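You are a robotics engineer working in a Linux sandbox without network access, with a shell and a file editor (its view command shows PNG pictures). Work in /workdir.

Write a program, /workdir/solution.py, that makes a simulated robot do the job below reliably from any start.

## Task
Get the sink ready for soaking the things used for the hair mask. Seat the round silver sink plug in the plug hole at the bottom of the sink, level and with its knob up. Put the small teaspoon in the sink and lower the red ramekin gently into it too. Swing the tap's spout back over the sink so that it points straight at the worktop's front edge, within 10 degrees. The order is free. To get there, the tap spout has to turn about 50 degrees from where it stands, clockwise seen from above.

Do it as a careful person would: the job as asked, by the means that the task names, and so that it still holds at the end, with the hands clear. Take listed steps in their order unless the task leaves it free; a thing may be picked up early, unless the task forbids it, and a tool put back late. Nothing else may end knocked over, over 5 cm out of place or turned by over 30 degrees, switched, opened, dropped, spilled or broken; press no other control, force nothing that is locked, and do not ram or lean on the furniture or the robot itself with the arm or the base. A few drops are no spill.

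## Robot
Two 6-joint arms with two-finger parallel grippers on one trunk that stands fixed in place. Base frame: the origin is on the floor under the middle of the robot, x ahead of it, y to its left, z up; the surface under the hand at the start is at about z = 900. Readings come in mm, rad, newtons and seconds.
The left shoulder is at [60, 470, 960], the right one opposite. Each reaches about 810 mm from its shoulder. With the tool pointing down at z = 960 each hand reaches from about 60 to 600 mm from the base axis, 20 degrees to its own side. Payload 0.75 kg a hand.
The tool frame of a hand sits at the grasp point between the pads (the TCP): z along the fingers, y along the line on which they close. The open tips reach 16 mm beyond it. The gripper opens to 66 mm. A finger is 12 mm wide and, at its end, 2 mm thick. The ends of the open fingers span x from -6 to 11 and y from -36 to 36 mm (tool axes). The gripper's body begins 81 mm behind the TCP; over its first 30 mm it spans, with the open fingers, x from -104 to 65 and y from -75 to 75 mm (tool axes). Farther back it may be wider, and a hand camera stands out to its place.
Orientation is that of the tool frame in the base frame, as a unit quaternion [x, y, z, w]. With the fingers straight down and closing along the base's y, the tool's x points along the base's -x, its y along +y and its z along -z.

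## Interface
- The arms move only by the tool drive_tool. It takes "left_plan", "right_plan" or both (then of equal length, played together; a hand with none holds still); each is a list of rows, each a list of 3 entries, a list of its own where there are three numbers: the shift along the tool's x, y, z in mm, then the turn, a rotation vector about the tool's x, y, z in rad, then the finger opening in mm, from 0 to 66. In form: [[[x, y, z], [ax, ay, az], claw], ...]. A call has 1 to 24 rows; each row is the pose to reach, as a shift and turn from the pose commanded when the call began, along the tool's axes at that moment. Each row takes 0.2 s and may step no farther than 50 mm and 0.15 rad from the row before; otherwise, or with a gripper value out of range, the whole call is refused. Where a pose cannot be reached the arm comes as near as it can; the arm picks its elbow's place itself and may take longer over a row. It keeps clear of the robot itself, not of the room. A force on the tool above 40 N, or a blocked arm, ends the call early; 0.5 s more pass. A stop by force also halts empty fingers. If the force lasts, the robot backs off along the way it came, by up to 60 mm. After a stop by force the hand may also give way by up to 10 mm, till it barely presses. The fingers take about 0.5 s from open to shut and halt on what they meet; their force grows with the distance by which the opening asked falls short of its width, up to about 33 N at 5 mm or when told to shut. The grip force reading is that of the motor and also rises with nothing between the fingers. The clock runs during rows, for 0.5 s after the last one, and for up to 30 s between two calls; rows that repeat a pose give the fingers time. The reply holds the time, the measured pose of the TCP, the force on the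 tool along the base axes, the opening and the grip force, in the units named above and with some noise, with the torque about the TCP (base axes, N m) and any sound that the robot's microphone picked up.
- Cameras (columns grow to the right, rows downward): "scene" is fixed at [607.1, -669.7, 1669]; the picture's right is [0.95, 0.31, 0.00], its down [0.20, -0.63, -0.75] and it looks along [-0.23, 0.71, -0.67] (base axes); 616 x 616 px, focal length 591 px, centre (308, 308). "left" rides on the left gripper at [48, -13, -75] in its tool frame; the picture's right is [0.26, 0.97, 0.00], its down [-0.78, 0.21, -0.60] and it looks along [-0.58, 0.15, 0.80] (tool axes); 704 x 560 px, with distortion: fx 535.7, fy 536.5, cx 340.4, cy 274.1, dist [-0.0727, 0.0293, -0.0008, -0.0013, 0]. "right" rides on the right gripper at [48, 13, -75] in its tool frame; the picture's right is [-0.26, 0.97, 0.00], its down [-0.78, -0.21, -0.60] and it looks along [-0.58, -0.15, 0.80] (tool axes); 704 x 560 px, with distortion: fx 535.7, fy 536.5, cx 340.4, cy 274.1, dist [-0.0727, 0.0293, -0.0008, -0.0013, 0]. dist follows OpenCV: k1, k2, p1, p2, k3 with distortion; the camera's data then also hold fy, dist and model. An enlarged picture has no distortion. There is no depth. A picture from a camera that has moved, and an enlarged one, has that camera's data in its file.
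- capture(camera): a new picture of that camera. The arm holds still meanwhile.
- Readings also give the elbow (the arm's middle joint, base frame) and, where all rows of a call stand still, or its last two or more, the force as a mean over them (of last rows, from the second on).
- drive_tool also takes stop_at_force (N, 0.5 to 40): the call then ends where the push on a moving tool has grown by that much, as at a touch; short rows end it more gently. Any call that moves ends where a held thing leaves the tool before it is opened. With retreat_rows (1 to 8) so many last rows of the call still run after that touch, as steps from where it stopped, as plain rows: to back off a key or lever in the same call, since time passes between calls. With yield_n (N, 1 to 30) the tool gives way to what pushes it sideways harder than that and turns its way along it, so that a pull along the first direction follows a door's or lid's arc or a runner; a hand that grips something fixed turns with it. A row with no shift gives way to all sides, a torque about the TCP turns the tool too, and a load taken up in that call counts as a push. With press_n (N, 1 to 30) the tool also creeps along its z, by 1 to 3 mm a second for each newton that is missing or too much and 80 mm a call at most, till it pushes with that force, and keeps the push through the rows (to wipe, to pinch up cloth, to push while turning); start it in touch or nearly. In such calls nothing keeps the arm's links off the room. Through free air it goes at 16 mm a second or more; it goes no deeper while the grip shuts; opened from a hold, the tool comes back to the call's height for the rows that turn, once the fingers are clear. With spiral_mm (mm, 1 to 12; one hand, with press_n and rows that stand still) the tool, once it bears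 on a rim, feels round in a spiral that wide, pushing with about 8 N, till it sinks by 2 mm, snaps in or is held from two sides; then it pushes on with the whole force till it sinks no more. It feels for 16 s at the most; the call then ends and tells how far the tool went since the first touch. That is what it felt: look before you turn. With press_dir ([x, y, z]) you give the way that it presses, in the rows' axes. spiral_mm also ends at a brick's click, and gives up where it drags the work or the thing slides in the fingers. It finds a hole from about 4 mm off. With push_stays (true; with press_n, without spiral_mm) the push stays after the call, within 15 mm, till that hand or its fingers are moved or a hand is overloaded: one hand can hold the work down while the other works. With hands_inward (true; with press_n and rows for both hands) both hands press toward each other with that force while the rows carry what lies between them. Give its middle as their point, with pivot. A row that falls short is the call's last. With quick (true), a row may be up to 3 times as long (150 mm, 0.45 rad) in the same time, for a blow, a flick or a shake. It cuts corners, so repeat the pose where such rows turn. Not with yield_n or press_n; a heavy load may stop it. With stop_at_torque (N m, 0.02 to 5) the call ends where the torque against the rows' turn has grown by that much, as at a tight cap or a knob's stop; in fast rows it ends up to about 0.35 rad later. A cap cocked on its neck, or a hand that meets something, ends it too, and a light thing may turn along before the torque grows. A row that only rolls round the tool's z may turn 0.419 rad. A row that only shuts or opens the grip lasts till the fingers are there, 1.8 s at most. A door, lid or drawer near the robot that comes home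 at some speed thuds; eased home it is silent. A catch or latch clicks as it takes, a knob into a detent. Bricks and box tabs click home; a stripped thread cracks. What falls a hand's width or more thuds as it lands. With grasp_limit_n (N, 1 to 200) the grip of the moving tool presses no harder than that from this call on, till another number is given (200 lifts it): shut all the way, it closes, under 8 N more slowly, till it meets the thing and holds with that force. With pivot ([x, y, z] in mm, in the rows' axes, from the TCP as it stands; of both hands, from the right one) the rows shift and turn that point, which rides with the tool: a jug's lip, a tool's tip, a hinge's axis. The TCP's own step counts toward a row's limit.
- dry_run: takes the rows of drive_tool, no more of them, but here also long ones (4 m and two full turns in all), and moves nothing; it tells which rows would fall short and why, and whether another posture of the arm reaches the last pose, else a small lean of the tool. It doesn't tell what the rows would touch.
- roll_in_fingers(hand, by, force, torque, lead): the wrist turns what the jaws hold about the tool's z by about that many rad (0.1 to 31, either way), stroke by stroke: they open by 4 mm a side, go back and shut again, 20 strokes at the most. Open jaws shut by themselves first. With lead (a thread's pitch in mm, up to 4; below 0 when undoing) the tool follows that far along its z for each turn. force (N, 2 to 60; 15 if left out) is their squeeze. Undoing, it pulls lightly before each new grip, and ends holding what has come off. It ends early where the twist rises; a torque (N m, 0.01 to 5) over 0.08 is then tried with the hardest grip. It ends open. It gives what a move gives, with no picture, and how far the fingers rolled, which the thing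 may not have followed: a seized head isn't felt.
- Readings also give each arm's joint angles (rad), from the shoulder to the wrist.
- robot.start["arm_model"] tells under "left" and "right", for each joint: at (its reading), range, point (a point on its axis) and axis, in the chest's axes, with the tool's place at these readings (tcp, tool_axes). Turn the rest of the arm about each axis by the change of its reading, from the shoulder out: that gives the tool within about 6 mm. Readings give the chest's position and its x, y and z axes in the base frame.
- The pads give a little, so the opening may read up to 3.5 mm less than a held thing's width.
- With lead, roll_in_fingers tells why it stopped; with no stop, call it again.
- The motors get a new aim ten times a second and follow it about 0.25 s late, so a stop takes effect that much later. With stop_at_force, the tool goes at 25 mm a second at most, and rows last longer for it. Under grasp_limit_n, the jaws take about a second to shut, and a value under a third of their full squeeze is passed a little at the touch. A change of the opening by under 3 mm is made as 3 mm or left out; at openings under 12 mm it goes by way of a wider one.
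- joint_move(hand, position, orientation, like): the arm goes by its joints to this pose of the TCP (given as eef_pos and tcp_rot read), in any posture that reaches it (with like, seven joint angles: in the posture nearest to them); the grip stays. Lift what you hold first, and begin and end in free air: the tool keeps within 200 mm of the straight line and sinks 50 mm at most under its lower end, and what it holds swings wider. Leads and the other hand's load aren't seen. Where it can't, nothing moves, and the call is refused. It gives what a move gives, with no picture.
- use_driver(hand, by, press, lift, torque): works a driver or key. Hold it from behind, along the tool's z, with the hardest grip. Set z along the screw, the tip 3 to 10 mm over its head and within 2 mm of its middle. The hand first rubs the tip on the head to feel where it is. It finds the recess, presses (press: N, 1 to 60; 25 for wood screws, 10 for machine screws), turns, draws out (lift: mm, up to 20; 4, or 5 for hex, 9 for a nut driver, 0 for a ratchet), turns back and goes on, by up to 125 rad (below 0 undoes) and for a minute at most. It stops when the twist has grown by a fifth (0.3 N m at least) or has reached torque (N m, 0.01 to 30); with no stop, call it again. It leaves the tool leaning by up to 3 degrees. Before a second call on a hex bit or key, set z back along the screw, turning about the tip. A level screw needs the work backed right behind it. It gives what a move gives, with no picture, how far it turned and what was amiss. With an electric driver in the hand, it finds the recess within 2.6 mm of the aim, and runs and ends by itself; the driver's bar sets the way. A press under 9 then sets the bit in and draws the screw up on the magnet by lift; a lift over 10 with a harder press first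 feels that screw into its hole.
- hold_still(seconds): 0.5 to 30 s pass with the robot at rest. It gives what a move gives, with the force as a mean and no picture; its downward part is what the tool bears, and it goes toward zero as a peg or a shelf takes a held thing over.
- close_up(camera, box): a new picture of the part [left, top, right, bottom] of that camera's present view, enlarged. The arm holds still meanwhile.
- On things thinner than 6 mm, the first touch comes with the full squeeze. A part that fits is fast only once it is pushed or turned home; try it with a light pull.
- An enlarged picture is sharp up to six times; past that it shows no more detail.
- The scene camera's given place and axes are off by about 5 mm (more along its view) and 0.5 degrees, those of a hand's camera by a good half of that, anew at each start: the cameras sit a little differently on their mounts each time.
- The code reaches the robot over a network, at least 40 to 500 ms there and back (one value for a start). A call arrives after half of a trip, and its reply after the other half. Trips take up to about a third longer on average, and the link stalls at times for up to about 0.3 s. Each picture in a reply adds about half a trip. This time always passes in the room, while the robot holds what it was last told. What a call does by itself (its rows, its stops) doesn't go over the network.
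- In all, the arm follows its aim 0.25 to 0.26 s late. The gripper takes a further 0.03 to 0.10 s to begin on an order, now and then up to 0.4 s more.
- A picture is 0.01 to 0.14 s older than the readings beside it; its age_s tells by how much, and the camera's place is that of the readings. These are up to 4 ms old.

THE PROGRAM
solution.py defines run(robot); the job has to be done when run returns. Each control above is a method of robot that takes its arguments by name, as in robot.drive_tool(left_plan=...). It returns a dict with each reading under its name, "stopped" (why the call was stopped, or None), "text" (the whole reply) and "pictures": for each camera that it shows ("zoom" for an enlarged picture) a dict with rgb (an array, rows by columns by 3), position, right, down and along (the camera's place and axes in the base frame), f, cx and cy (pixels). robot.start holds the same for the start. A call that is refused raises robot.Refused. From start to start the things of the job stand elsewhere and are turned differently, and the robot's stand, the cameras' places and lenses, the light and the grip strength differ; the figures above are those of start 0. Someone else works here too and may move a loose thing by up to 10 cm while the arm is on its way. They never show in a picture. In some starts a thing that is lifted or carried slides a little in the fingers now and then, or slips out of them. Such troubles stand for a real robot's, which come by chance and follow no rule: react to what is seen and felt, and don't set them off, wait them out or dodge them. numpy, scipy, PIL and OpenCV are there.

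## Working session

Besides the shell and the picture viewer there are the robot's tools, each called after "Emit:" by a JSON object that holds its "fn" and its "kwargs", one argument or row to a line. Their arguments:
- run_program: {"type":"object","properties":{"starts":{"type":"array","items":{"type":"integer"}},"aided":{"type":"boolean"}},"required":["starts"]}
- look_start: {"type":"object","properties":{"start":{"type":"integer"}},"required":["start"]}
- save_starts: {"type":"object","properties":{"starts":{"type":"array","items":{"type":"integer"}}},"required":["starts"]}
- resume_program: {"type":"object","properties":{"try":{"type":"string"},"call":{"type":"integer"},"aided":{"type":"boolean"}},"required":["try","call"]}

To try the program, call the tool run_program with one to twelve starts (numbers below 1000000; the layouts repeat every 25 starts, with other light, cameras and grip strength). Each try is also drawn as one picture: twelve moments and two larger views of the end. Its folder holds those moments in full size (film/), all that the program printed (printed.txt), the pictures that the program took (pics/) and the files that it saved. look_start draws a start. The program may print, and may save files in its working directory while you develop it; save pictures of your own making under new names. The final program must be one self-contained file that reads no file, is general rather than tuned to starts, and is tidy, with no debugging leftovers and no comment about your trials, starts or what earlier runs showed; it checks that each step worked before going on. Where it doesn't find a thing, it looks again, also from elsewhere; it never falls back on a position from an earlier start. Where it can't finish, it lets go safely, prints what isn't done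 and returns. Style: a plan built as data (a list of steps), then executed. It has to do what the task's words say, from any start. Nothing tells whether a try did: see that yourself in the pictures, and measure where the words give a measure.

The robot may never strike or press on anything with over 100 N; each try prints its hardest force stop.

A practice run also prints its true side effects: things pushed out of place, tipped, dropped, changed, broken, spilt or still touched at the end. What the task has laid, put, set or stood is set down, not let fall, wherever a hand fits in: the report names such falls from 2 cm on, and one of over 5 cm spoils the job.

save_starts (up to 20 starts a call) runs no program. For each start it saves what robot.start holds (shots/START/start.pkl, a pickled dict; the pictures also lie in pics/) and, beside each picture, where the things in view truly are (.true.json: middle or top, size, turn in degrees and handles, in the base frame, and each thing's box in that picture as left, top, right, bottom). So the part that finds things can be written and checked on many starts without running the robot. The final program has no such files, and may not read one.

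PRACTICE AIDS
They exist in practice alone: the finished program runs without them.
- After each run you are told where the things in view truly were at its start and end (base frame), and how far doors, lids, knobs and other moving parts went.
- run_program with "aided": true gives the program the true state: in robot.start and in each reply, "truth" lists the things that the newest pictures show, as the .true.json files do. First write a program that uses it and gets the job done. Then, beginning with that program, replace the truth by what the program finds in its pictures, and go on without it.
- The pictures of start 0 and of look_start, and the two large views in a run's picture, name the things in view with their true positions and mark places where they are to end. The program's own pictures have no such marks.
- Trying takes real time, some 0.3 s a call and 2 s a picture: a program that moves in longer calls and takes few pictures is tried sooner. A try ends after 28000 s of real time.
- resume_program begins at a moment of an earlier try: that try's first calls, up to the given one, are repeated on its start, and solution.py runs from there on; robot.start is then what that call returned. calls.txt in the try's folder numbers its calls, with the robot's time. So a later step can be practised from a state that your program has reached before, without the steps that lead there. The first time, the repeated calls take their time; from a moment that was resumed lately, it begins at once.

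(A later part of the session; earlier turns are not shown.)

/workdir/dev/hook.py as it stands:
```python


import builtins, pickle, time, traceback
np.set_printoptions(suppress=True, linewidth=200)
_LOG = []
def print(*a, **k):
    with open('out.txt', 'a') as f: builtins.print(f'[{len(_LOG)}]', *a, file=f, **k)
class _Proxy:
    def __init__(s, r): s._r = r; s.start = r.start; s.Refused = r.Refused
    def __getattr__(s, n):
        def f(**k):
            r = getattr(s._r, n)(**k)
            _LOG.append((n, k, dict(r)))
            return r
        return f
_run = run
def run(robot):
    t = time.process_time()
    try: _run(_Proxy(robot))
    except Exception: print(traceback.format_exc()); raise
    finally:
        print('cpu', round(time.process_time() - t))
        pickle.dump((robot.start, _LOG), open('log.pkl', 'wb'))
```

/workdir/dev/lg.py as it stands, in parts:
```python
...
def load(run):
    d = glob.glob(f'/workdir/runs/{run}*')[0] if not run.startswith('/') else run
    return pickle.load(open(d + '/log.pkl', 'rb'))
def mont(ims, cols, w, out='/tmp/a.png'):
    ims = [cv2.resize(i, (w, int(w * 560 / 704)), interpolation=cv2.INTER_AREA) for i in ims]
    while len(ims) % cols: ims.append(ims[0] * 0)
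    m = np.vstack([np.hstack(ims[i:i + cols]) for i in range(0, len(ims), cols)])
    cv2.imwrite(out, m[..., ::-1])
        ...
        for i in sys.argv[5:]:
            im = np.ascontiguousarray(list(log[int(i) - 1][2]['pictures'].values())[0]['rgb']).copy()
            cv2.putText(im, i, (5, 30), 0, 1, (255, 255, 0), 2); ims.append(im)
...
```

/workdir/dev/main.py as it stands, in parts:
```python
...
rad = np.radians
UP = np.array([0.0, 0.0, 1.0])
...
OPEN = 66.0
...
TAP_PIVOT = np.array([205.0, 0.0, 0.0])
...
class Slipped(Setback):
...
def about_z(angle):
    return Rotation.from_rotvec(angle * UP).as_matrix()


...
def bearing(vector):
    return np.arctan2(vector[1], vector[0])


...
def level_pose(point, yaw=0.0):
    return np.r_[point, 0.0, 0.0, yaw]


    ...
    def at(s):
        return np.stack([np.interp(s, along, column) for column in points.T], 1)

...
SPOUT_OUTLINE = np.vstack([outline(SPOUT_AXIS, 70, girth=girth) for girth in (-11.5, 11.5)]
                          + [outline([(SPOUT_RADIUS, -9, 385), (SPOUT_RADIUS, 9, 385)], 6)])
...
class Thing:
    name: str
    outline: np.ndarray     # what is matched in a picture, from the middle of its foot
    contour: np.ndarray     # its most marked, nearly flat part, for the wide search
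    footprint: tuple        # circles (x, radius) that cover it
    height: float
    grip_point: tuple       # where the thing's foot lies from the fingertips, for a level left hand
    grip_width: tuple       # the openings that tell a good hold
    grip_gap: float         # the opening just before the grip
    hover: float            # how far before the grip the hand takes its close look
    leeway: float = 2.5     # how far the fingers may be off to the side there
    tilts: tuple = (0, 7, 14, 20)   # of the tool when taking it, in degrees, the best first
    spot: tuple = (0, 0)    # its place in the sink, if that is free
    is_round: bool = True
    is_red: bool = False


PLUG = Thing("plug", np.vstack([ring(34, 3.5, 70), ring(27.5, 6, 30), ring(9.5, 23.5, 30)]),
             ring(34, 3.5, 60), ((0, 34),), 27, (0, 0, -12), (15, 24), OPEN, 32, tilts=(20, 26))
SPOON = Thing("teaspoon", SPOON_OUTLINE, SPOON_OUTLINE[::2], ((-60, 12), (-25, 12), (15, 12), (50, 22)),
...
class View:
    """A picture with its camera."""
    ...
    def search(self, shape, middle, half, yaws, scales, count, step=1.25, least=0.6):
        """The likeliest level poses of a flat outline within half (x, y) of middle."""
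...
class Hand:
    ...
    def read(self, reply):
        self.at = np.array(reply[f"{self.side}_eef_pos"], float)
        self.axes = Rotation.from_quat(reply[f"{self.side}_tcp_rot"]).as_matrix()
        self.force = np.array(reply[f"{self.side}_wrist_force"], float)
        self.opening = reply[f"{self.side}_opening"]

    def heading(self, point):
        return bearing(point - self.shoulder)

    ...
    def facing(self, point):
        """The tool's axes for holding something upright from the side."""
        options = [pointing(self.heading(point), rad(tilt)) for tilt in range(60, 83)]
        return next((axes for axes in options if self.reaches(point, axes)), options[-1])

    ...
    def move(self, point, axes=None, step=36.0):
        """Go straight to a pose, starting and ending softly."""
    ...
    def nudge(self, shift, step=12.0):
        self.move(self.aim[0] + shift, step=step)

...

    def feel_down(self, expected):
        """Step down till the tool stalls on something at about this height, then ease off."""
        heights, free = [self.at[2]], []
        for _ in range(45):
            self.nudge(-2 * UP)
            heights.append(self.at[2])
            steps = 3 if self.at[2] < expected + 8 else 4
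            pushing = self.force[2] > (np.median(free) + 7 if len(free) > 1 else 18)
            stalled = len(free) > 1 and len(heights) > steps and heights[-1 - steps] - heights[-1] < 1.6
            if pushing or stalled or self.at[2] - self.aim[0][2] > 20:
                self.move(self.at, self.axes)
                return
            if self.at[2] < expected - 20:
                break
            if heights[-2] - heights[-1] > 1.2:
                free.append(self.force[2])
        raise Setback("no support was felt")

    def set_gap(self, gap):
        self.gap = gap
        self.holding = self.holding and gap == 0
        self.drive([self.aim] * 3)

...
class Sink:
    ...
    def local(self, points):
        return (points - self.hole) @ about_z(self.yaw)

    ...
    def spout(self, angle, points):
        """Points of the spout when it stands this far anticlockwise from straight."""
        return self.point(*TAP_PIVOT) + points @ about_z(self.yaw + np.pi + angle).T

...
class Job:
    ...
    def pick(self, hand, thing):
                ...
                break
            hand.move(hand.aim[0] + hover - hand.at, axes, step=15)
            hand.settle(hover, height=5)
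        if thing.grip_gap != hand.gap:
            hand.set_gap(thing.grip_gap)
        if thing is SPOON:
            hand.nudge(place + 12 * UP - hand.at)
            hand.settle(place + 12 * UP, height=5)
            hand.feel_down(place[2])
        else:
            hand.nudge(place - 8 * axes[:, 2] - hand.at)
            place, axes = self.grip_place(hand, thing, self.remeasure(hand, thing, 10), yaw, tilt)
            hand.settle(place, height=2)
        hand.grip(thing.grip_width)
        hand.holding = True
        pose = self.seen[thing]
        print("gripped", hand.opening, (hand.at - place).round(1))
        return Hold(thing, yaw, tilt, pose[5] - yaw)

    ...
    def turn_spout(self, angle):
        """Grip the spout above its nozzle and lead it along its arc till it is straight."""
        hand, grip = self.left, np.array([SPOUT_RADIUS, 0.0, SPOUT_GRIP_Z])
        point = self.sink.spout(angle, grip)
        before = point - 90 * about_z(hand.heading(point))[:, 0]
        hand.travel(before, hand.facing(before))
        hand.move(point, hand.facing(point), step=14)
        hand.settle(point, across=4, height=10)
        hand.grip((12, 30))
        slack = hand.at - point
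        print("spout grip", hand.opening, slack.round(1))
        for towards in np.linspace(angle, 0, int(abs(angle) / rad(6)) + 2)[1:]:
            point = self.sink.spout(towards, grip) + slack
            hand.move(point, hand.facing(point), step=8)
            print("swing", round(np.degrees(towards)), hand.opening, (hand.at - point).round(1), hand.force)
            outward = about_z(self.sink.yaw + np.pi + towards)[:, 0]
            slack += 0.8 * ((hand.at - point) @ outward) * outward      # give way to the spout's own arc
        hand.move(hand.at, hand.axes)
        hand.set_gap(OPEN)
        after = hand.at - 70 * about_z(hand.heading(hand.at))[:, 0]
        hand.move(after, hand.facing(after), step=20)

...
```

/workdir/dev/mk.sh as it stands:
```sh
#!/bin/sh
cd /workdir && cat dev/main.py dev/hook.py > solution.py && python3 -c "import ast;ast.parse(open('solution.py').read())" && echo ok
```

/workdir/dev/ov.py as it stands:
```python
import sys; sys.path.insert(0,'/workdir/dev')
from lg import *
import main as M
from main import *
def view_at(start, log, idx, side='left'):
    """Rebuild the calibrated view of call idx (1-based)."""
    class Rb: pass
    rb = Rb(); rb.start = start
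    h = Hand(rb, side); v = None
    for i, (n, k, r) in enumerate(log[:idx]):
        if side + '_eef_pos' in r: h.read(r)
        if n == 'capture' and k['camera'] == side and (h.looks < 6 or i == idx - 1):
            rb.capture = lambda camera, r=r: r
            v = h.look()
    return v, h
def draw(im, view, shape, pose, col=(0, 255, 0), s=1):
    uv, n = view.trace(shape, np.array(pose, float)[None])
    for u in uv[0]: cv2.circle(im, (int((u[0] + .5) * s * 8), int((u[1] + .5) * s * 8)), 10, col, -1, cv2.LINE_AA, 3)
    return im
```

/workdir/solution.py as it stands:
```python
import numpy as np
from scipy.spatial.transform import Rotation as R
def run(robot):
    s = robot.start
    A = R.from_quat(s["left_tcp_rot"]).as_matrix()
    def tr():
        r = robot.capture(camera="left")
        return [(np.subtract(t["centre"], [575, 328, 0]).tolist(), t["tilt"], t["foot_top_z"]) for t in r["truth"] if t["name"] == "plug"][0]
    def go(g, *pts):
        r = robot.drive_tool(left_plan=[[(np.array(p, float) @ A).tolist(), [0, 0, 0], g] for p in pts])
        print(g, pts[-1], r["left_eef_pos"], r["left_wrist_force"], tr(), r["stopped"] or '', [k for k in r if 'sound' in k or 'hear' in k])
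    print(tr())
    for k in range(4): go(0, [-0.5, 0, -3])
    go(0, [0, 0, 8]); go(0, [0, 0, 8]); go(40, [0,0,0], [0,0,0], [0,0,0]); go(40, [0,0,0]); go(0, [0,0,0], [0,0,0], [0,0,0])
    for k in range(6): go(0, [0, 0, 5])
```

```bash
cd /workdir && python3 - <<'E'
s=open('dev/main.py').read()
def rep(a,b,n=1):
    global s
    assert s.count(a)>=1,(a,s.count(a))
    if n==1: assert s.count(a)==1,(a,s.count(a))
    s=s.replace(a,b)
rep('''    def feel_down(self, expected):
        """Step down till the tool stalls on something at about this height, then ease off."""''','''    def feel_down(self, expected, press=0.0):
        """Step down till the tool stalls at about this height, aim deeper by press, then ease off."""''')
rep('''                self.move(self.at, self.axes)
                return
            if self.at[2] < expected - 20:''','''                if press:
                    self.nudge(-press * UP - 1.5 * about_z(self.heading(self.at))[:, 0], step=3)
                self.move(self.at, self.axes)
                return
            if self.at[2] < expected - 20:''')
rep('''        hand.feel_down(place[2])
        print("set down", (hand.at - place).round(1), hand.opening)
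        hand.set_gap(max(hand.opening, 5) + 22)
''','''        hand.feel_down(place[2], thing.press)
        print("set down", (hand.at - place).round(1), hand.opening)
        hand.set_gap(thing.grip_gap)
''')
rep('''    leeway: float = 2.5 ''','''    press: float = 0.0      # how far the hand pushes on once it has set it down
    leeway: float = 2.5 ''')
rep('''(0, 0, -12), (15, 24), OPEN, 32, tilts=(20, 26))''','''(0, 0, -13), (15, 24), OPEN, 32, press=7, tilts=(20, 26))''')
rep('''        for towards in np.linspace(angle, 0, int(abs(angle) / rad(6)) + 2)[1:]:
            point = self.sink.spout(towards, grip) + slack
            hand.move(point, hand.facing(point), step=8)
            print("swing", round(np.degrees(towards)), hand.opening, (hand.at - point).round(1), hand.force)
            outward = about_z(self.sink.yaw + np.pi + towards)[:, 0]
''','''        aim = angle
        for _ in range(20):
            if abs(angle) < rad(1):
                break
            aim -= np.clip(angle, -rad(6), rad(6))
            point = self.sink.spout(aim, grip) + slack
            hand.move(point, hand.facing(point), step=8)
            angle = bearing(TAP_PIVOT - self.sink.local(hand.at - slack))
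            print("swing", np.degrees([aim, angle]).round(1), hand.opening, (hand.at - point).round(1), hand.force)
            outward = about_z(self.sink.yaw + np.pi + aim)[:, 0]
''')
open('dev/main.py','w').write(s)
E
dev/mk.sh
cat > dev/sm.sh <<'E'
#!/bin/sh
for d in /workdir/runs/$1_*; do echo "== $d"; grep -h "Setback\|Not done\|While\|Error\|seat plug\|spout [0-9-]\|set down\|gripped\|cpu\|scan" $d/out.txt | sed 's/Setback while trying to/SB/; s/seat plug \[.*\] \(0\.[0-9]* rim\)/seat \1/; s/\(spout [0-9.-]*\) \[.*\]/\1/' | cut -c1-130 | tr '\n' ';'; echo; done
E
chmod +x dev/sm.sh
```

```text
ok
```

Emit:
{"fn": "run_program", "kwargs": {
  "starts": [1,2,4,5,6,7]
}}

```text
start 1: the program ran to its end; ended at 280 s after 182 calls; force stops 0; side effects: none; picture: runs/014_start1/film.png
truly, at the start (base frame, mm): plug middle [271.0, 147.0, 913.0], turned -42.0 degrees; kitchen sink plug hole top [575.0, 278.0, 730.0], turned -90.0 degrees; teaspoon middle [286.0, 443.0, 907.0], turned -98.0 degrees; sink bowl middle [547.0, 278.0, 742.0], turned -90.0 degrees; ramekin middle [305.0, -96.0, 923.0], turned 157.0 degrees; tap spout middle [730.0, 218.0, 1172.0], turned to 50.0 degrees (shut 0.0, open 60.0); dish brush middle [420.0, 625.0, 920.0], turned 2.0 degrees; ramekin middle [550.0, -375.0, 923.0], turned -90.0 degrees; silicone spatula middle [518.0, -590.0, 906.0], turned -87.0 degrees; kitchen scale tare button middle [523.0, -281.0, 919.0], slid to -0.0 (shut 0.0, open 2.0); egg bowl middle [675.0, -490.0, 934.0], turned -90.0 degrees; egg middle [680.0, -469.0, 927.0], turned 84.0 degrees; egg middle [680.0, -510.0, 928.0], turned -83.0 degrees; sponge middle [650.0, 615.0, 916.0]
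truly, at the end (base frame, mm): plug middle [575.0, 278.0, 744.0], turned -6.0 degrees; kitchen sink plug hole top [575.0, 278.0, 730.0], turned -90.0 degrees; teaspoon middle [497.0, 370.0, 737.0], turned -173.0 degrees; sink bowl middle [547.0, 278.0, 742.0], turned -90.0 degrees; ramekin middle [485.0, 167.0, 753.0], turned -152.0 degrees; tap spout middle [702.0, 280.0, 1172.0], turned to -1.4 degrees (shut 0.0, open 60.0); dish brush middle [420.0, 625.0, 920.0], turned 2.0 degrees; ramekin middle [550.0, -375.0, 923.0], turned -90.0 degrees; silicone spatula middle [518.0, -590.0, 906.0], turned -87.0 degrees; kitchen scale tare button middle [523.0, -281.0, 919.0], slid to -0.0 (shut 0.0, open 2.0); egg bowl middle [675.0, -490.0, 934.0], turned -90.0 degrees; egg middle [680.0, -469.0, 927.0], turned 84.0 degrees; sponge middle [650.0, 615.0, 916.0]; egg middle [680.0, -510.0, 928.0], turned -83.0 degrees
truly, parts that move: tap spout turns from 0 (shut) to 60 (open) degrees: 50 at the start, -1.4 to 50.1 on the way, -1.4 at the end; kitchen scale tare button slides from 0 (shut) to 2 (open) mm: -0 at the start, -0 to -0 on the way, -0 at the end; tap lever turns from 0 (shut) to 40 (open) degrees: 0 at the start, 0 to 0 on the way, 0 at the end; kettle lid turns from 0 (shut) to 82 (open) degrees: -0 at the start, -0 to -0 on the way, -0 at the end

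start 2: the program ran to its end; ended at 350 s after 222 calls; force stops 0; side effects: none; picture: runs/014_start2/film.png
truly, at the start (base frame, mm): plug middle [278.0, 157.0, 913.0], turned -112.0 degrees; kitchen sink plug hole top [575.0, 278.0, 730.0], turned -90.0 degrees; teaspoon middle [270.0, 277.0, 907.0], turned -129.0 degrees; sink bowl middle [547.0, 278.0, 742.0], turned -90.0 degrees; ramekin middle [342.0, -122.0, 923.0], turned -80.0 degrees; tap spout middle [730.0, 218.0, 1172.0], turned to 50.0 degrees (shut 0.0, open 60.0); dish brush middle [420.0, 625.0, 920.0], turned 2.0 degrees; ramekin middle [550.0, -375.0, 923.0], turned -90.0 degrees; silicone spatula middle [518.0, -590.0, 906.0], turned -87.0 degrees; kitchen scale tare button middle [523.0, -281.0, 919.0], slid to -0.0 (shut 0.0, open 2.0); top left kitchen unit drawer middle [478.0, -372.0, 770.0], slid to 0.0 (shut 0.0, open 475.0); egg bowl middle [675.0, -490.0, 934.0], turned -90.0 degrees; egg middle [680.0, -469.0, 927.0], turned 84.0 degrees; egg middle [680.0, -510.0, 928.0], turned -83.0 degrees; sponge middle [650.0, 615.0, 916.0]
truly, at the end (base frame, mm): plug middle [576.0, 277.0, 744.0], turned -80.0 degrees; kitchen sink plug hole top [575.0, 278.0, 730.0], turned -90.0 degrees; teaspoon middle [483.0, 370.0, 737.0], turned 6.0 degrees; sink bowl middle [547.0, 278.0, 742.0], turned -90.0 degrees; ramekin middle [486.0, 161.0, 753.0], turned -66.0 degrees; tap spout middle [702.0, 276.0, 1172.0], turned to 1.4 degrees (shut 0.0, open 60.0); dish brush middle [420.0, 625.0, 920.0], turned 2.0 degrees; ramekin middle [550.0, -375.0, 923.0], turned -90.0 degrees; silicone spatula middle [518.0, -590.0, 906.0], turned -87.0 degrees; kitchen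 scale tare button middle [523.0, -281.0, 919.0], slid to -0.0 (shut 0.0, open 2.0); top left kitchen unit drawer middle [478.0, -372.0, 770.0], slid to 0.0 (shut 0.0, open 475.0); egg bowl middle [675.0, -490.0, 934.0], turned -90.0 degrees; egg middle [680.0, -469.0, 927.0], turned 84.0 degrees; egg middle [680.0, -510.0, 928.0], turned -83.0 degrees
truly, parts that move: tap spout turns from 0 (shut) to 60 (open) degrees: 50 at the start, -8.2 to 50 on the way, 1.4 at the end; kitchen scale tare button slides from 0 (shut) to 2 (open) mm: -0 at the start, -0 to -0 on the way, -0 at the end; top left kitchen unit drawer slides from 0 (shut) to 475 (open) mm: 0 at the start, 0 to 0 on the way, 0 at the end; tap lever turns from 0 (shut) to 40 (open) degrees: 0 at the start, 0 to 0 on the way, 0 at the end; left kitchen unit sink cupboard door turns from 0 (shut) to 94 (open) degrees: 0 at the start, 0 to 0 on the way, 0 at the end; second left kitchen unit drawer slides from 0 (shut) to 475 (open) mm: 0 at the start, 0 to 0 on the way, 0 at the end; right kitchen unit sink cupboard door turns from 0 (shut) to 94 (open) degrees: 0 at the start, 0 to 0 on the way, 0 at the end; kettle lid turns from 0 (shut) to 82 (open) degrees: -0 at the start, -0 to -0 on the way, -0 at the end

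start 4: the program ran to its end; ended at 245 s after 167 calls; force stops 0; side effects: none; picture: runs/014_start4/film.png
truly, at the start (base frame, mm): plug middle [271.0, 171.0, 913.0], turned 121.0 degrees; kitchen sink plug hole top [575.0, 228.0, 730.0], turned -90.0 degrees; teaspoon middle [265.0, 410.0, 907.0], turned 107.0 degrees; sink bowl middle [547.0, 228.0, 742.0], turned -90.0 degrees; ramekin middle [272.0, 2.0, 923.0], turned 4.0 degrees; tap spout middle [730.0, 168.0, 1172.0], turned to 50.0 degrees (shut 0.0, open 60.0); dish brush middle [420.0, 575.0, 920.0], turned 2.0 degrees; ramekin middle [550.0, -425.0, 923.0], turned -90.0 degrees; silicone spatula middle [518.0, -640.0, 906.0], turned -87.0 degrees; sponge middle [650.0, 565.0, 916.0]; kitchen scale middle [605.0, -270.0, 909.0], turned -86.0 degrees; egg bowl middle [675.0, -540.0, 934.0], turned -90.0 degrees; egg middle [680.0, -519.0, 927.0], turned 84.0 degrees
truly, at the end (base frame, mm): plug middle [577.0, 226.0, 744.0], turned 151.0 degrees; kitchen sink plug hole top [575.0, 228.0, 730.0], turned -90.0 degrees; teaspoon middle [499.0, 322.0, 737.0], turned -172.0 degrees; sink bowl middle [547.0, 228.0, 742.0], turned -90.0 degrees; ramekin middle [491.0, 109.0, 753.0], turned 78.0 degrees; tap spout middle [702.0, 224.0, 1172.0], turned to 2.6 degrees (shut 0.0, open 60.0); dish brush middle [420.0, 575.0, 920.0], turned 2.0 degrees; ramekin middle [550.0, -425.0, 923.0], turned -90.0 degrees; silicone spatula middle [518.0, -640.0, 906.0], turned -87.0 degrees; sponge middle [650.0, 565.0, 916.0]; kitchen scale middle [605.0, -270.0, 909.0], turned -86.0 degrees; egg bowl middle [675.0, -540.0, 934.0], turned -90.0 degrees; egg middle [680.0, -519.0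, 927.0], turned 84.0 degrees
truly, parts that move: tap spout turns from 0 (shut) to 60 (open) degrees: 50 at the start, 2.6 to 50.1 on the way, 2.6 at the end; tap lever turns from 0 (shut) to 40 (open) degrees: 0 at the start, 0 to 0 on the way, 0 at the end; kitchen scale tare button slides from 0 (shut) to 2 (open) mm: -0 at the start, -0 to -0 on the way, -0 at the end

start 5: the program ran to its end; ended at 455 s after 288 calls; force stops 2, the hardest at 40 N; side effects: none; picture: runs/014_start5/film.png
truly, at the start (base frame, mm): plug middle [275.0, 124.0, 913.0], turned -9.0 degrees; kitchen sink plug hole top [575.0, 278.0, 730.0], turned -90.0 degrees; teaspoon middle [277.0, 263.0, 908.0], turned 43.0 degrees; sink bowl middle [547.0, 278.0, 742.0], turned -90.0 degrees; ramekin middle [342.0, -146.0, 923.0], turned 129.0 degrees; tap spout middle [730.0, 218.0, 1172.0], turned to 50.0 degrees (shut 0.0, open 60.0); dish brush middle [420.0, 625.0, 920.0], turned 2.0 degrees; ramekin middle [550.0, -375.0, 923.0], turned -90.0 degrees; silicone spatula middle [518.0, -590.0, 906.0], turned -87.0 degrees; kitchen scale tare button middle [523.0, -281.0, 919.0], slid to -0.0 (shut 0.0, open 2.0); egg bowl middle [675.0, -490.0, 934.0], turned -90.0 degrees; egg middle [680.0, -469.0, 927.0], turned 84.0 degrees; egg middle [680.0, -510.0, 928.0], turned -83.0 degrees; sponge middle [650.0, 615.0, 916.0]
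truly, at the end (base frame, mm): plug middle [576.0, 279.0, 743.0], turned 29.0 degrees; kitchen sink plug hole top [575.0, 278.0, 730.0], turned -90.0 degrees; teaspoon middle [476.0, 371.0, 737.0], turned 5.0 degrees; sink bowl middle [547.0, 278.0, 742.0], turned -90.0 degrees; ramekin middle [490.0, 167.0, 753.0], turned 142.0 degrees; tap spout middle [702.0, 274.0, 1172.0], turned to 3.1 degrees (shut 0.0, open 60.0); dish brush middle [420.0, 625.0, 920.0], turned 2.0 degrees; ramekin middle [550.0, -375.0, 923.0], turned -90.0 degrees; silicone spatula middle [518.0, -590.0, 906.0], turned -87.0 degrees; kitchen scale tare button middle [523.0, -281.0, 919.0], slid to -0.0 (shut 0.0, open 2.0); egg bowl middle [675.0, -490.0, 934.0], turned -90.0 degrees; egg middle [680.0, -469.0, 927.0], turned 84.0 degrees; sponge middle [650.0, 615.0, 916.0]; egg middle [680.0, -510.0, 928.0], turned -83.0 degrees
truly, parts that move: tap spout turns from 0 (shut) to 60 (open) degrees: 50 at the start, -13.4 to 50 on the way, 3.1 at the end; kitchen scale tare button slides from 0 (shut) to 2 (open) mm: -0 at the start, -0 to -0 on the way, -0 at the end; tap lever turns from 0 (shut) to 40 (open) degrees: 0 at the start, 0 to 0 on the way, 0 at the end

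start 6: the program ran to its end; ended at 231 s after 171 calls; force stops 0; side effects: none; picture: runs/014_start6/film.png
truly, at the start (base frame, mm): plug middle [258.0, 144.0, 913.0], turned -83.0 degrees; kitchen sink plug hole top [575.0, 278.0, 730.0], turned -90.0 degrees; teaspoon middle [276.0, 332.0, 907.0], turned -82.0 degrees; sink bowl middle [547.0, 278.0, 742.0], turned -90.0 degrees; ramekin middle [355.0, -57.0, 923.0], turned -25.0 degrees; tap spout middle [730.0, 218.0, 1172.0], turned to 50.0 degrees (shut 0.0, open 60.0); dish brush middle [420.0, 625.0, 920.0], turned 2.0 degrees; ramekin middle [550.0, -375.0, 923.0], turned -90.0 degrees; silicone spatula middle [518.0, -590.0, 906.0], turned -87.0 degrees; top left kitchen unit drawer middle [478.0, -372.0, 770.0], slid to 0.0 (shut 0.0, open 475.0); egg bowl middle [675.0, -490.0, 934.0], turned -90.0 degrees; egg middle [680.0, -469.0, 927.0], turned 84.0 degrees; egg middle [680.0, -510.0, 928.0], turned -83.0 degrees; sponge middle [650.0, 615.0, 916.0]
truly, at the end (base frame, mm): plug middle [574.0, 276.0, 744.0], turned -45.0 degrees; kitchen sink plug hole top [575.0, 278.0, 730.0], turned -90.0 degrees; teaspoon middle [484.0, 369.0, 737.0], turned 7.0 degrees; sink bowl middle [547.0, 278.0, 742.0], turned -90.0 degrees; ramekin middle [490.0, 165.0, 753.0], turned -17.0 degrees; tap spout middle [702.0, 279.0, 1172.0], turned to -0.8 degrees (shut 0.0, open 60.0); ramekin middle [550.0, -375.0, 923.0], turned -90.0 degrees; silicone spatula middle [518.0, -590.0, 906.0], turned -87.0 degrees; top left kitchen unit drawer middle [478.0, -372.0, 770.0], slid to 0.0 (shut 0.0, open 475.0); egg bowl middle [675.0, -490.0, 934.0], turned -90.0 degrees; egg middle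 [680.0, -469.0, 927.0], turned 84.0 degrees; egg middle [680.0, -510.0, 928.0], turned -83.0 degrees
truly, parts that move: tap spout turns from 0 (shut) to 60 (open) degrees: 50 at the start, -0.8 to 50 on the way, -0.8 at the end; top left kitchen unit drawer slides from 0 (shut) to 475 (open) mm: 0 at the start, 0 to 0 on the way, 0 at the end; tap lever turns from 0 (shut) to 40 (open) degrees: 0 at the start, 0 to 0 on the way, 0 at the end; kitchen scale tare button slides from 0 (shut) to 2 (open) mm: -0 at the start, -0 to -0 on the way, -0 at the end; left kitchen unit sink cupboard door turns from 0 (shut) to 94 (open) degrees: 0 at the start, 0 to 0 on the way, 0 at the end; right kitchen unit sink cupboard door turns from 0 (shut) to 94 (open) degrees: 0 at the start, 0 to 0 on the way, 0 at the end; kettle lid turns from 0 (shut) to 82 (open) degrees: -0 at the start, -0 to -0 on the way, -0 at the end

start 7: the program ran to its end; ended at 235 s after 172 calls; force stops 0; side effects: none; picture: runs/014_start7/film.png
truly, at the start (base frame, mm): plug middle [281.0, 131.0, 913.0], turned -163.0 degrees; kitchen sink plug hole top [575.0, 278.0, 730.0], turned -90.0 degrees; teaspoon middle [276.0, 286.0, 907.0], turned -116.0 degrees; sink bowl middle [547.0, 278.0, 742.0], turned -90.0 degrees; ramekin middle [282.0, -85.0, 923.0], turned -117.0 degrees; tap spout middle [730.0, 218.0, 1172.0], turned to 50.0 degrees (shut 0.0, open 60.0); dish brush middle [420.0, 625.0, 920.0], turned 2.0 degrees; ramekin middle [550.0, -375.0, 923.0], turned -90.0 degrees; silicone spatula middle [518.0, -590.0, 906.0], turned -87.0 degrees; kitchen scale tare button middle [523.0, -281.0, 919.0], slid to -0.0 (shut 0.0, open 2.0); top left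 kitchen unit drawer middle [478.0, -372.0, 770.0], slid to 0.0 (shut 0.0, open 475.0); egg bowl middle [675.0, -490.0, 934.0], turned -90.0 degrees; egg middle [680.0, -469.0, 927.0], turned 84.0 degrees; egg middle [680.0, -510.0, 928.0], turned -83.0 degrees
truly, at the end (base frame, mm): plug middle [577.0, 280.0, 744.0], turned -126.0 degrees; kitchen sink plug hole top [575.0, 278.0, 730.0], turned -90.0 degrees; teaspoon middle [488.0, 377.0, 737.0], turned 0.0 degrees; sink bowl middle [547.0, 278.0, 742.0], turned -90.0 degrees; ramekin middle [486.0, 171.0, 753.0], turned -65.0 degrees; tap spout middle [702.0, 280.0, 1172.0], turned to -1.3 degrees (shut 0.0, open 60.0); dish brush middle [420.0, 625.0, 920.0], turned 2.0 degrees; ramekin middle [550.0, -375.0, 923.0], turned -90.0 degrees; silicone spatula middle [518.0, -590.0, 906.0], turned -87.0 degrees; kitchen scale tare button middle [523.0, -281.0, 919.0], slid to -0.0 (shut 0.0, open 2.0); top left kitchen unit drawer middle [478.0, -372.0, 770.0], slid to 0.0 (shut 0.0, open 475.0); egg bowl middle [675.0, -490.0, 934.0], turned -90.0 degrees; egg middle [680.0, -469.0, 927.0], turned 84.0 degrees; egg middle [680.0, -510.0, 928.0], turned -83.0 degrees
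truly, parts that move: tap spout turns from 0 (shut) to 60 (open) degrees: 50 at the start, -1.3 to 50 on the way, -1.3 at the end; kitchen scale tare button slides from 0 (shut) to 2 (open) mm: -0 at the start, -0 to -0 on the way, -0 at the end; top left kitchen unit drawer slides from 0 (shut) to 475 (open) mm: 0 at the start, 0 to 0 on the way, 0 at the end; tap lever turns from 0 (shut) to 40 (open) degrees: 0 at the start, 0 to 0 on the way, 0 at the end; left kitchen unit sink cupboard door turns from 0 (shut) to 94 (open) degrees: 0 at the start, 0 to 0 on the way, 0 at the end; right kitchen unit sink cupboard door turns from 0 (shut) to 94 (open) degrees: 0 at the start, 0 to 0 on the way, 0 at the end; kettle lid turns from 0 (shut) to 82 (open) degrees: -0 at the start, -0 to -0 on the way, -0 at the end
```

```bash
cd /workdir; dev/sm.sh 014; grep -h "spout\|swing" runs/014_start2/out.txt runs/014_start5/out.txt | cut -c1-140
```

```text
== /workdir/runs/014_start1
[31] gripped 19.6 [-0.5  0.9 -0.8];[50] set down [1.9 0.1 0.8] 19.6;[56] seat 0.90 rim [ 0.  -0.5  0. ] 0.90;[75] gripped 5.1 [-0.2 -0.2  1.4];[93] set down [-0.7  0.7 -0.7] 5.1;[115] SB lower the red ramekin into the sink: the hand is held up;[130] gripped 4.6 [-0.7 -0.4  1.9];[150] set down [ 1.3  1.2 -9.9] 4.6;[160] seat 0.89 rim [ 0.  -0.5  0. ] 0.89;[164] spout 50.0 0.85;[182] spout -1.2 0.85;[182] cpu 16;
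== /workdir/runs/014_start2
[32] gripped 19.4 [ 0.8  0.4 -0.6];[51] set down [2.4 0.4 0.7] 19.4;[57] seat 0.88 rim [ 1. -1.  0.] 0.85;[75] gripped 5.0 [1.  1.9 4.5];[93] set down [-0.9  0.3  1.3] 5.0;[115] gripped 6.0 [-0.1 -0.1 -0.9];[131] set down [ 3.6 -0.7  0.7] 5.8;[147] gripped 5.0 [-1.1  0.1 -2. ];[166] set down [ 1.9  0.6 -5.6] 4.8;[176] seat 0.89 rim [ 1.  -1.5  0. ] 0.86;[180] spout 50.3 0.92;[198] spout -8.5 0.82;[209] spout -6.9 0.78;[217] SB swing the spout straight: the spout is still not straight;[222] spout -0.8 0.78;[222] cpu 19;
== /workdir/runs/014_start4
[30] gripped 19.1 [-0.1  0.3 -0.1];[46] set down [ 3.7 -0.3  1.1] 19.1;[52] seat 0.88 rim [ 2.  -2.5  0. ] 0.81;[71] gripped 5.1 [0.9 0.1 1.4];[87] set down [0.2 0.3 2.6] 5.1;[116] gripped 5.5 [-0.4 -0.9 -1.8];[135] set down [ 2.2 -2.4  2.7] 5.1;[145] seat 0.86 rim [ 2.  -2.5  0. ] 0.80;[149] spout 49.2 0.79;[167] spout 1.8 0.81;[167] cpu 15;
== /workdir/runs/014_start5
[31] gripped 19.6 [-0.5  0.3  1.3];[50] set down [ 3.9 -0.8 -2. ] 19.6;[56] seat 0.85 rim [1. 1. 0.] 0.79;[62] SB put the teaspoon in the sink: the teaspoon is not where it was;[81] gripped 3.1 [2.  0.2 5.7];[100] set down [ 0.1  0.9 -3. ] 3.1;[120] gripped 4.2 [-0.7  0.4 -0.3];[139] set down [ 0.3  1.5 -3.1] 4.2;[161] gripped 4.5 [-1.1 -0.2 -0.1];[179] set down [ 4.2  1.4 -0.6] 4.5;[189] seat 0.85 rim [1.5 1.5 0. ] 0.81;[193] spout 57.9 0.50;[212] spout -13.7 0.51;[224] spout -6.8 0.52;[233] SB swing the spout straight: the spout is still not straight;[238] spout -6.8 0.52;[249] spout -6.3 0.51;[261] spout -8.5 0.51;[264] SB swing the spout straight: stopped in row 3 (left hand): the force on the tool passed its limit at 40 N (the readings are ;[269] spout 18.0 0.51;[283] spout -10.4 0.50;[285] SB swing the spout straight: stopped in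 row 10 (left hand): the force on the tool passed its limit at 40 N (the readings are;[288] Not done: swing the spout straight;[288] cpu 23;
== /workdir/runs/014_start6
[35] gripped 19.2 [ 0.6 -0.   0.1];[50] set down [ 1.4 -0.3  0.2] 19.2;[56] seat 0.91 rim [ 0.5 -2.   0. ] 0.86;[81] gripped 5.2 [ 0.   0.1 -0.8];[99] set down [ 0.1  0.2 -2.6] 5.2;[122] gripped 5.2 [-0.1 -1.8  3.7];[137] set down [4.3 0.4 5. ] 5.2;[149] seat 0.92 rim [-1.  -1.5  0. ] 0.85;[153] spout 48.6 0.85;[171] spout -3.4 0.86;[171] cpu 15;
== /workdir/runs/014_start7
[35] gripped 19.4 [ 0.8  0.5 -0.8];[50] set down [ 2.3 -1.6  0.9] 19.2;[56] seat 0.86 rim [1.5 2.5 0. ] 0.84;[81] gripped 5.1 [ 1.3  1.8 -2.4];[100] set down [-0.4  0.6 -2.5] 5.1;[124] gripped 6.1 [ 0.  -1.4  0.9];[140] set down [ 2.4  2.1 -0.6] 6.1;[150] seat 0.85 rim [1.5 2.5 0. ] 0.86;[154] spout 49.5 0.87;[172] spout -1.2 0.78;[172] cpu 15;
[180] spout 50.3 [-1.37 -1.84 -8.68 -0.    0.    4.03] 0.92
[183] spout grip 22.1 [-1.  -1.4 -6.3]
[184] swing [44.3 45.6] 21.8 [ 3.7 -2.2 -0.3] [ 20.9 -10.9  12.8]
[185] swing [38.3 39.1] 21.1 [ 2.8 -1.2  0. ] [ 18.6 -10.9  14.7]
[186] swing [32.3 33.6] 20.2 [ 3.6 -2.9  0. ] [14.6 -7.2  8.8]
[187] swing [26.3 27.7] 19.7 [ 3.7 -3.4  0.1] [18.2 -8.  10.8]
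[188] swing [20.3 21.8] 19.4 [ 3.9 -3.9  0.2] [17.6 -7.6 10.5]
[189] swing [14.3 15.7] 19.2 [ 3.4 -3.8 -0.1] [ 19.8 -10.   11.4]
[190] swing [ 8.3 10.1] 19.2 [ 2.6 -5.5 -0.5] [18.5 -9.8 13.6]
[191] swing [2.3 4.2] 19.2 [ 2.4 -6.3 -0.5] [19.8 -8.2 11.5]
[192] swing [-2.   0.3] 19.2 [ 2.  -7.6 -0.5] [15.3 -8.5 11.6]
[198] spout -8.5 [ -6.16  -6.54 -12.25   0.01   0.     3.  ] 0.82
[201] spout grip 22.8 [-2.  -0.6 -3.8]
[202] swing [-2.5 -5. ] 22.8 [1.2 8.2 0.2] [-13.    6.9   0.3]
[203] swing [2.5 0.1] 22.8 [0.3 7.9 0. ] [-13.7   8.5   0.6]
[209] spout -6.9 [-11.58 -13.6  -20.81   0.     0.01   3.02] 0.78
[212] spout grip 22.8 [-0.9 -1.7 -3.9]
[213] swing [-0.9 -3.5] 22.8 [0.5 8.6 0.1] [-11.8   9.1   0.8]
[214] swing [2.6 0.7] 22.8 [ 0.4  6.4 -0.1] [-13.6   8.6   0.7]
[217] Setback while trying to swing the spout straight: the spout is still not straight
[222] spout -0.8 [-10.77  -9.52 -21.53  -0.     0.     3.13] 0.78
[222] Done: swing the spout straight
[193] spout 57.9 [-32.94  -3.92 -12.53  -0.02   0.     4.2 ] 0.50
[196] spout grip 14.0 [-1.2 -1.7 -3.6]
[197] swing [51.9 52.8] 14.3 [ 4.2  0.9 -5.4] [-0.3  2.7 -0.6]
[198] swing [45.9 47.3] 14.3 [ 6.  -0.1 -9.2] [16.6 -7.3  7.5]
[199] swing [39.9 41.3] 14.3 [  6.4  -0.3 -10.4] [ 24.2 -11.4  12. ]
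[200] swing [33.9 34.8] 14.0 [  6.3   1.1 -10.2] [24.5 -9.3 11.1]
[201] swing [27.9 28.7] 13.6 [  6.6   0.9 -10.5] [24.3 -9.  10.9]
[202] swing [21.9 22.6] 13.6 [  6.7   0.5 -10.6] [22.4 -7.6  9.1]
[203] swing [15.9 16.7] 13.3 [  6.4  -0.4 -10.8] [24.5 -8.  10.5]
[204] swing [ 9.9 11. ] 13.3 [  5.3  -2.5 -10.8] [25.5 -9.3  8.8]
[205] swing [3.9 5.6] 13.3 [  4.8  -5.  -11.2] [24.3 -7.8  8.5]
[206] swing [-1.7  0.2] 12.9 [  5.   -6.3 -11.3] [19.1 -6.6  3.7]
[212] spout -13.7 [ -9.94  -2.02 -11.88  -0.02  -0.     2.93] 0.51
[215] spout grip 22.8 [-2.3 -0.7 -0.7]
[216] swing [-7.7 -9.7] 22.8 [-0.2  6.6 -0.1] [-10.    6.4   0.4]
[217] swing [-1.7 -3.9] 22.8 [-0.4  7.4 -0.2] [-12.5   7.7   0. ]
[218] swing [2.2 0.2] 22.8 [-0.1  6.8 -0.2] [-12.9   8.3  -0.4]
[224] spout -6.8 [-10.28  -0.92 -15.27  -0.02  -0.     3.05] 0.52
[228] spout grip 22.0 [-0.1 -1.9 -1.3]
[229] swing [-0.8 -2.7] 21.7 [0.5 6.4 0.3] [-11.    6.3  -0.7]
[230] swing [1.9 0.4] 21.3 [0.3 5.2 0.2] [-9.9  7.7 -0.2]
[233] Setback while trying to swing the spout straight: the spout is still not straight
[238] spout -6.8 [-10.47  -0.49 -15.42  -0.02  -0.     3.05] 0.52
[241] spout grip 22.8 [-3.1 -2.3 -1.6]
[242] swing [-0.8 -3.2] 22.8 [-0.3  8.1  0. ] [-10.9   7.7   0.1]
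[243] swing [2.4 0.6] 22.8 [ 0.4  6.1 -0.1] [-10.1   6.9   0.1]
[249] spout -6.3 [ -9.62  -0.77 -15.92  -0.02  -0.     3.06] 0.51
[253] spout grip 22.0 [ 0.2  1.1 -1.2]
[254] swing [-0.3 -1.6] 21.7 [ 0.4  4.5 -0.2] [-11.8   7.3  -0.9]
[255] swing [1.4 0.1] 21.3 [-0.1  4.2  0.1] [-13.2   6.9  -0.6]
[261] spout -8.5 [ -9.4   -2.45 -13.83  -0.01  -0.     3.02] 0.51
[264] Setback while trying to swing the spout straight: stopped in row 3 (left hand): the force on the tool passed its limit at 40 N (the re
[269] spout 18.0 [-11.13   5.73  -0.58  -0.01   0.     3.49] 0.51
[274] spout grip 18.5 [3.9 5.7 4.3]
[275] swing [12.  12.4] 18.2 [ 3.2 -0.5  0.1] [18.  -8.9  8.5]
[276] swing [6.  5.6] 17.8 [ 3.8  1.9 -0.1] [22.2 -8.5 10.4]
[277] swing [0.4 0.9] 17.8 [ 3.1 -1.3 -0.4] [17.2 -7.4  4.9]
[283] spout -10.4 [ -9.13  -3.16 -12.61  -0.01  -0.     2.99] 0.50
[285] Setback while trying to swing the spout straight: stopped in row 10 (left hand): the force on the tool passed its limit at 40 N (the r
[288] Not done: swing the spout straight
```

```bash
cd /workdir && cat > /tmp/n.py <<'E'
import sys,re; sys.path.insert(0,'/workdir/dev')
from ov import *
ims=[]
for run,idx in (('014_start5',(193,212,261,269)),('014_start2',(198,209))):
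    start,log=load(run); txt=open(f'/workdir/runs/{run}/out.txt').read()
    hole=np.array([float(x) for x in re.findall(r'hole \[.*?\] \S+ \[(.*?)\]',txt)[-1].split()])
    yaw=float(re.search(r'sink \[(.*?)\]',txt)[1].split()[5])
    for i in idx:
        v=View(log[i-1][2]['pictures']['zoom']); im=v.rgb.copy()
        m=re.search(rf'\[{i}\] spout \S+ \[(.*?)\]',txt)
        draw(im,v,SPOUT_OUTLINE,np.array([float(x) for x in m[1].split()])+level_pose(Sink(hole,yaw).point(*TAP_PIVOT)))
        cv2.putText(im,str(i),(5,30),0,1,(255,255,0),2); ims.append(cv2.resize(im,(500,500),interpolation=cv2.INTER_AREA))
cv2.imwrite('/tmp/a.png',np.vstack([np.hstack(ims[:3]),np.hstack(ims[3:])])[...,::-1])
E
python3 /tmp/n.py; python3 dev/lg.py 014_start1 104 116 | cut -c1-150; grep -B8 "held up" runs/014_start1/out.txt | cut -c1-120
```

```text
104 capture {'camera': 'left'}
105 l 5 d [ 87.9 -37.6 -65.8] g 66 | at [323.7 -54.7 974. ] y-47 t19 F [-11  21  -6] op 65.9 
106 capture {'camera': 'left'}
107 l 1 d [ 3.7 -5.   3.6] g 66 | at [327.5 -59.6 977.6] y-46 t19 F [-12  22  -6] op 65.9 
108 capture {'camera': 'left'}
109 l 3 d [0. 0. 0.] g 44 | at [328.7 -60.2 978.3] y-46 t20 F [-6 12 -2] op 43.9 
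110 l 5 d [ 11.  -10.8 -36.9] g 44 | at [338.8 -70.6 941.3] y-46 t19 F [-10  21  -4] op 43.9 
111 capture {'camera': 'left'}
112 l 1 d [-4.4  2.4  0.1] g 44 | at [338.  -69.1 933.9] y-46 t19 F [  8 -15   4] op 43.9 
113 l 1 d [-3.8  1.   5.5] g 44 | at [334.9 -69.5 932.3] y-46 t18 F [  8 -17   0] op 43.9 
114 l 1 d [-1.3  1.2  6.9] g 44 | at [333.9 -67.3 931.9] y-46 t18 F [  8 -19  -2] op 43.9 
115 l 1 d [-0.4 -0.7  7.1] g 44 | at [332.2 -65.  933.8] y-46 t17 F [ 0  0 -9] op 43.9 
116 l 3 d [0. 0. 0.] g 64 | at [331.6 -65.6 936.5] y-46 t17 F [ 5 -9 -4] op 63.8 
[93] set down [-0.7  0.7 -0.7] 5.1
[101] confirm teaspoon [499.28 371.39 729.97   0.03   0.02   3.23] 0.84
[101] Done: put the teaspoon in the sink
[104] confirm red ramekin [306.17 -96.95 902.84   0.03  -0.02   0.  ] 0.99
[104] grasp left [20. 20.]
[106] near red ramekin [ 308.08 -100.33  900.32   -0.02   -0.04    0.  ] 0.97
[108] near red ramekin [ 312.26 -104.11  896.25   -0.05   -0.05   -0.  ] 0.89
[111] near red ramekin [304.07 -97.89 902.9   -0.01  -0.01   0.  ] 0.73
[115] Setback while trying to lower the red ramekin into the sink: the hand is held up
```

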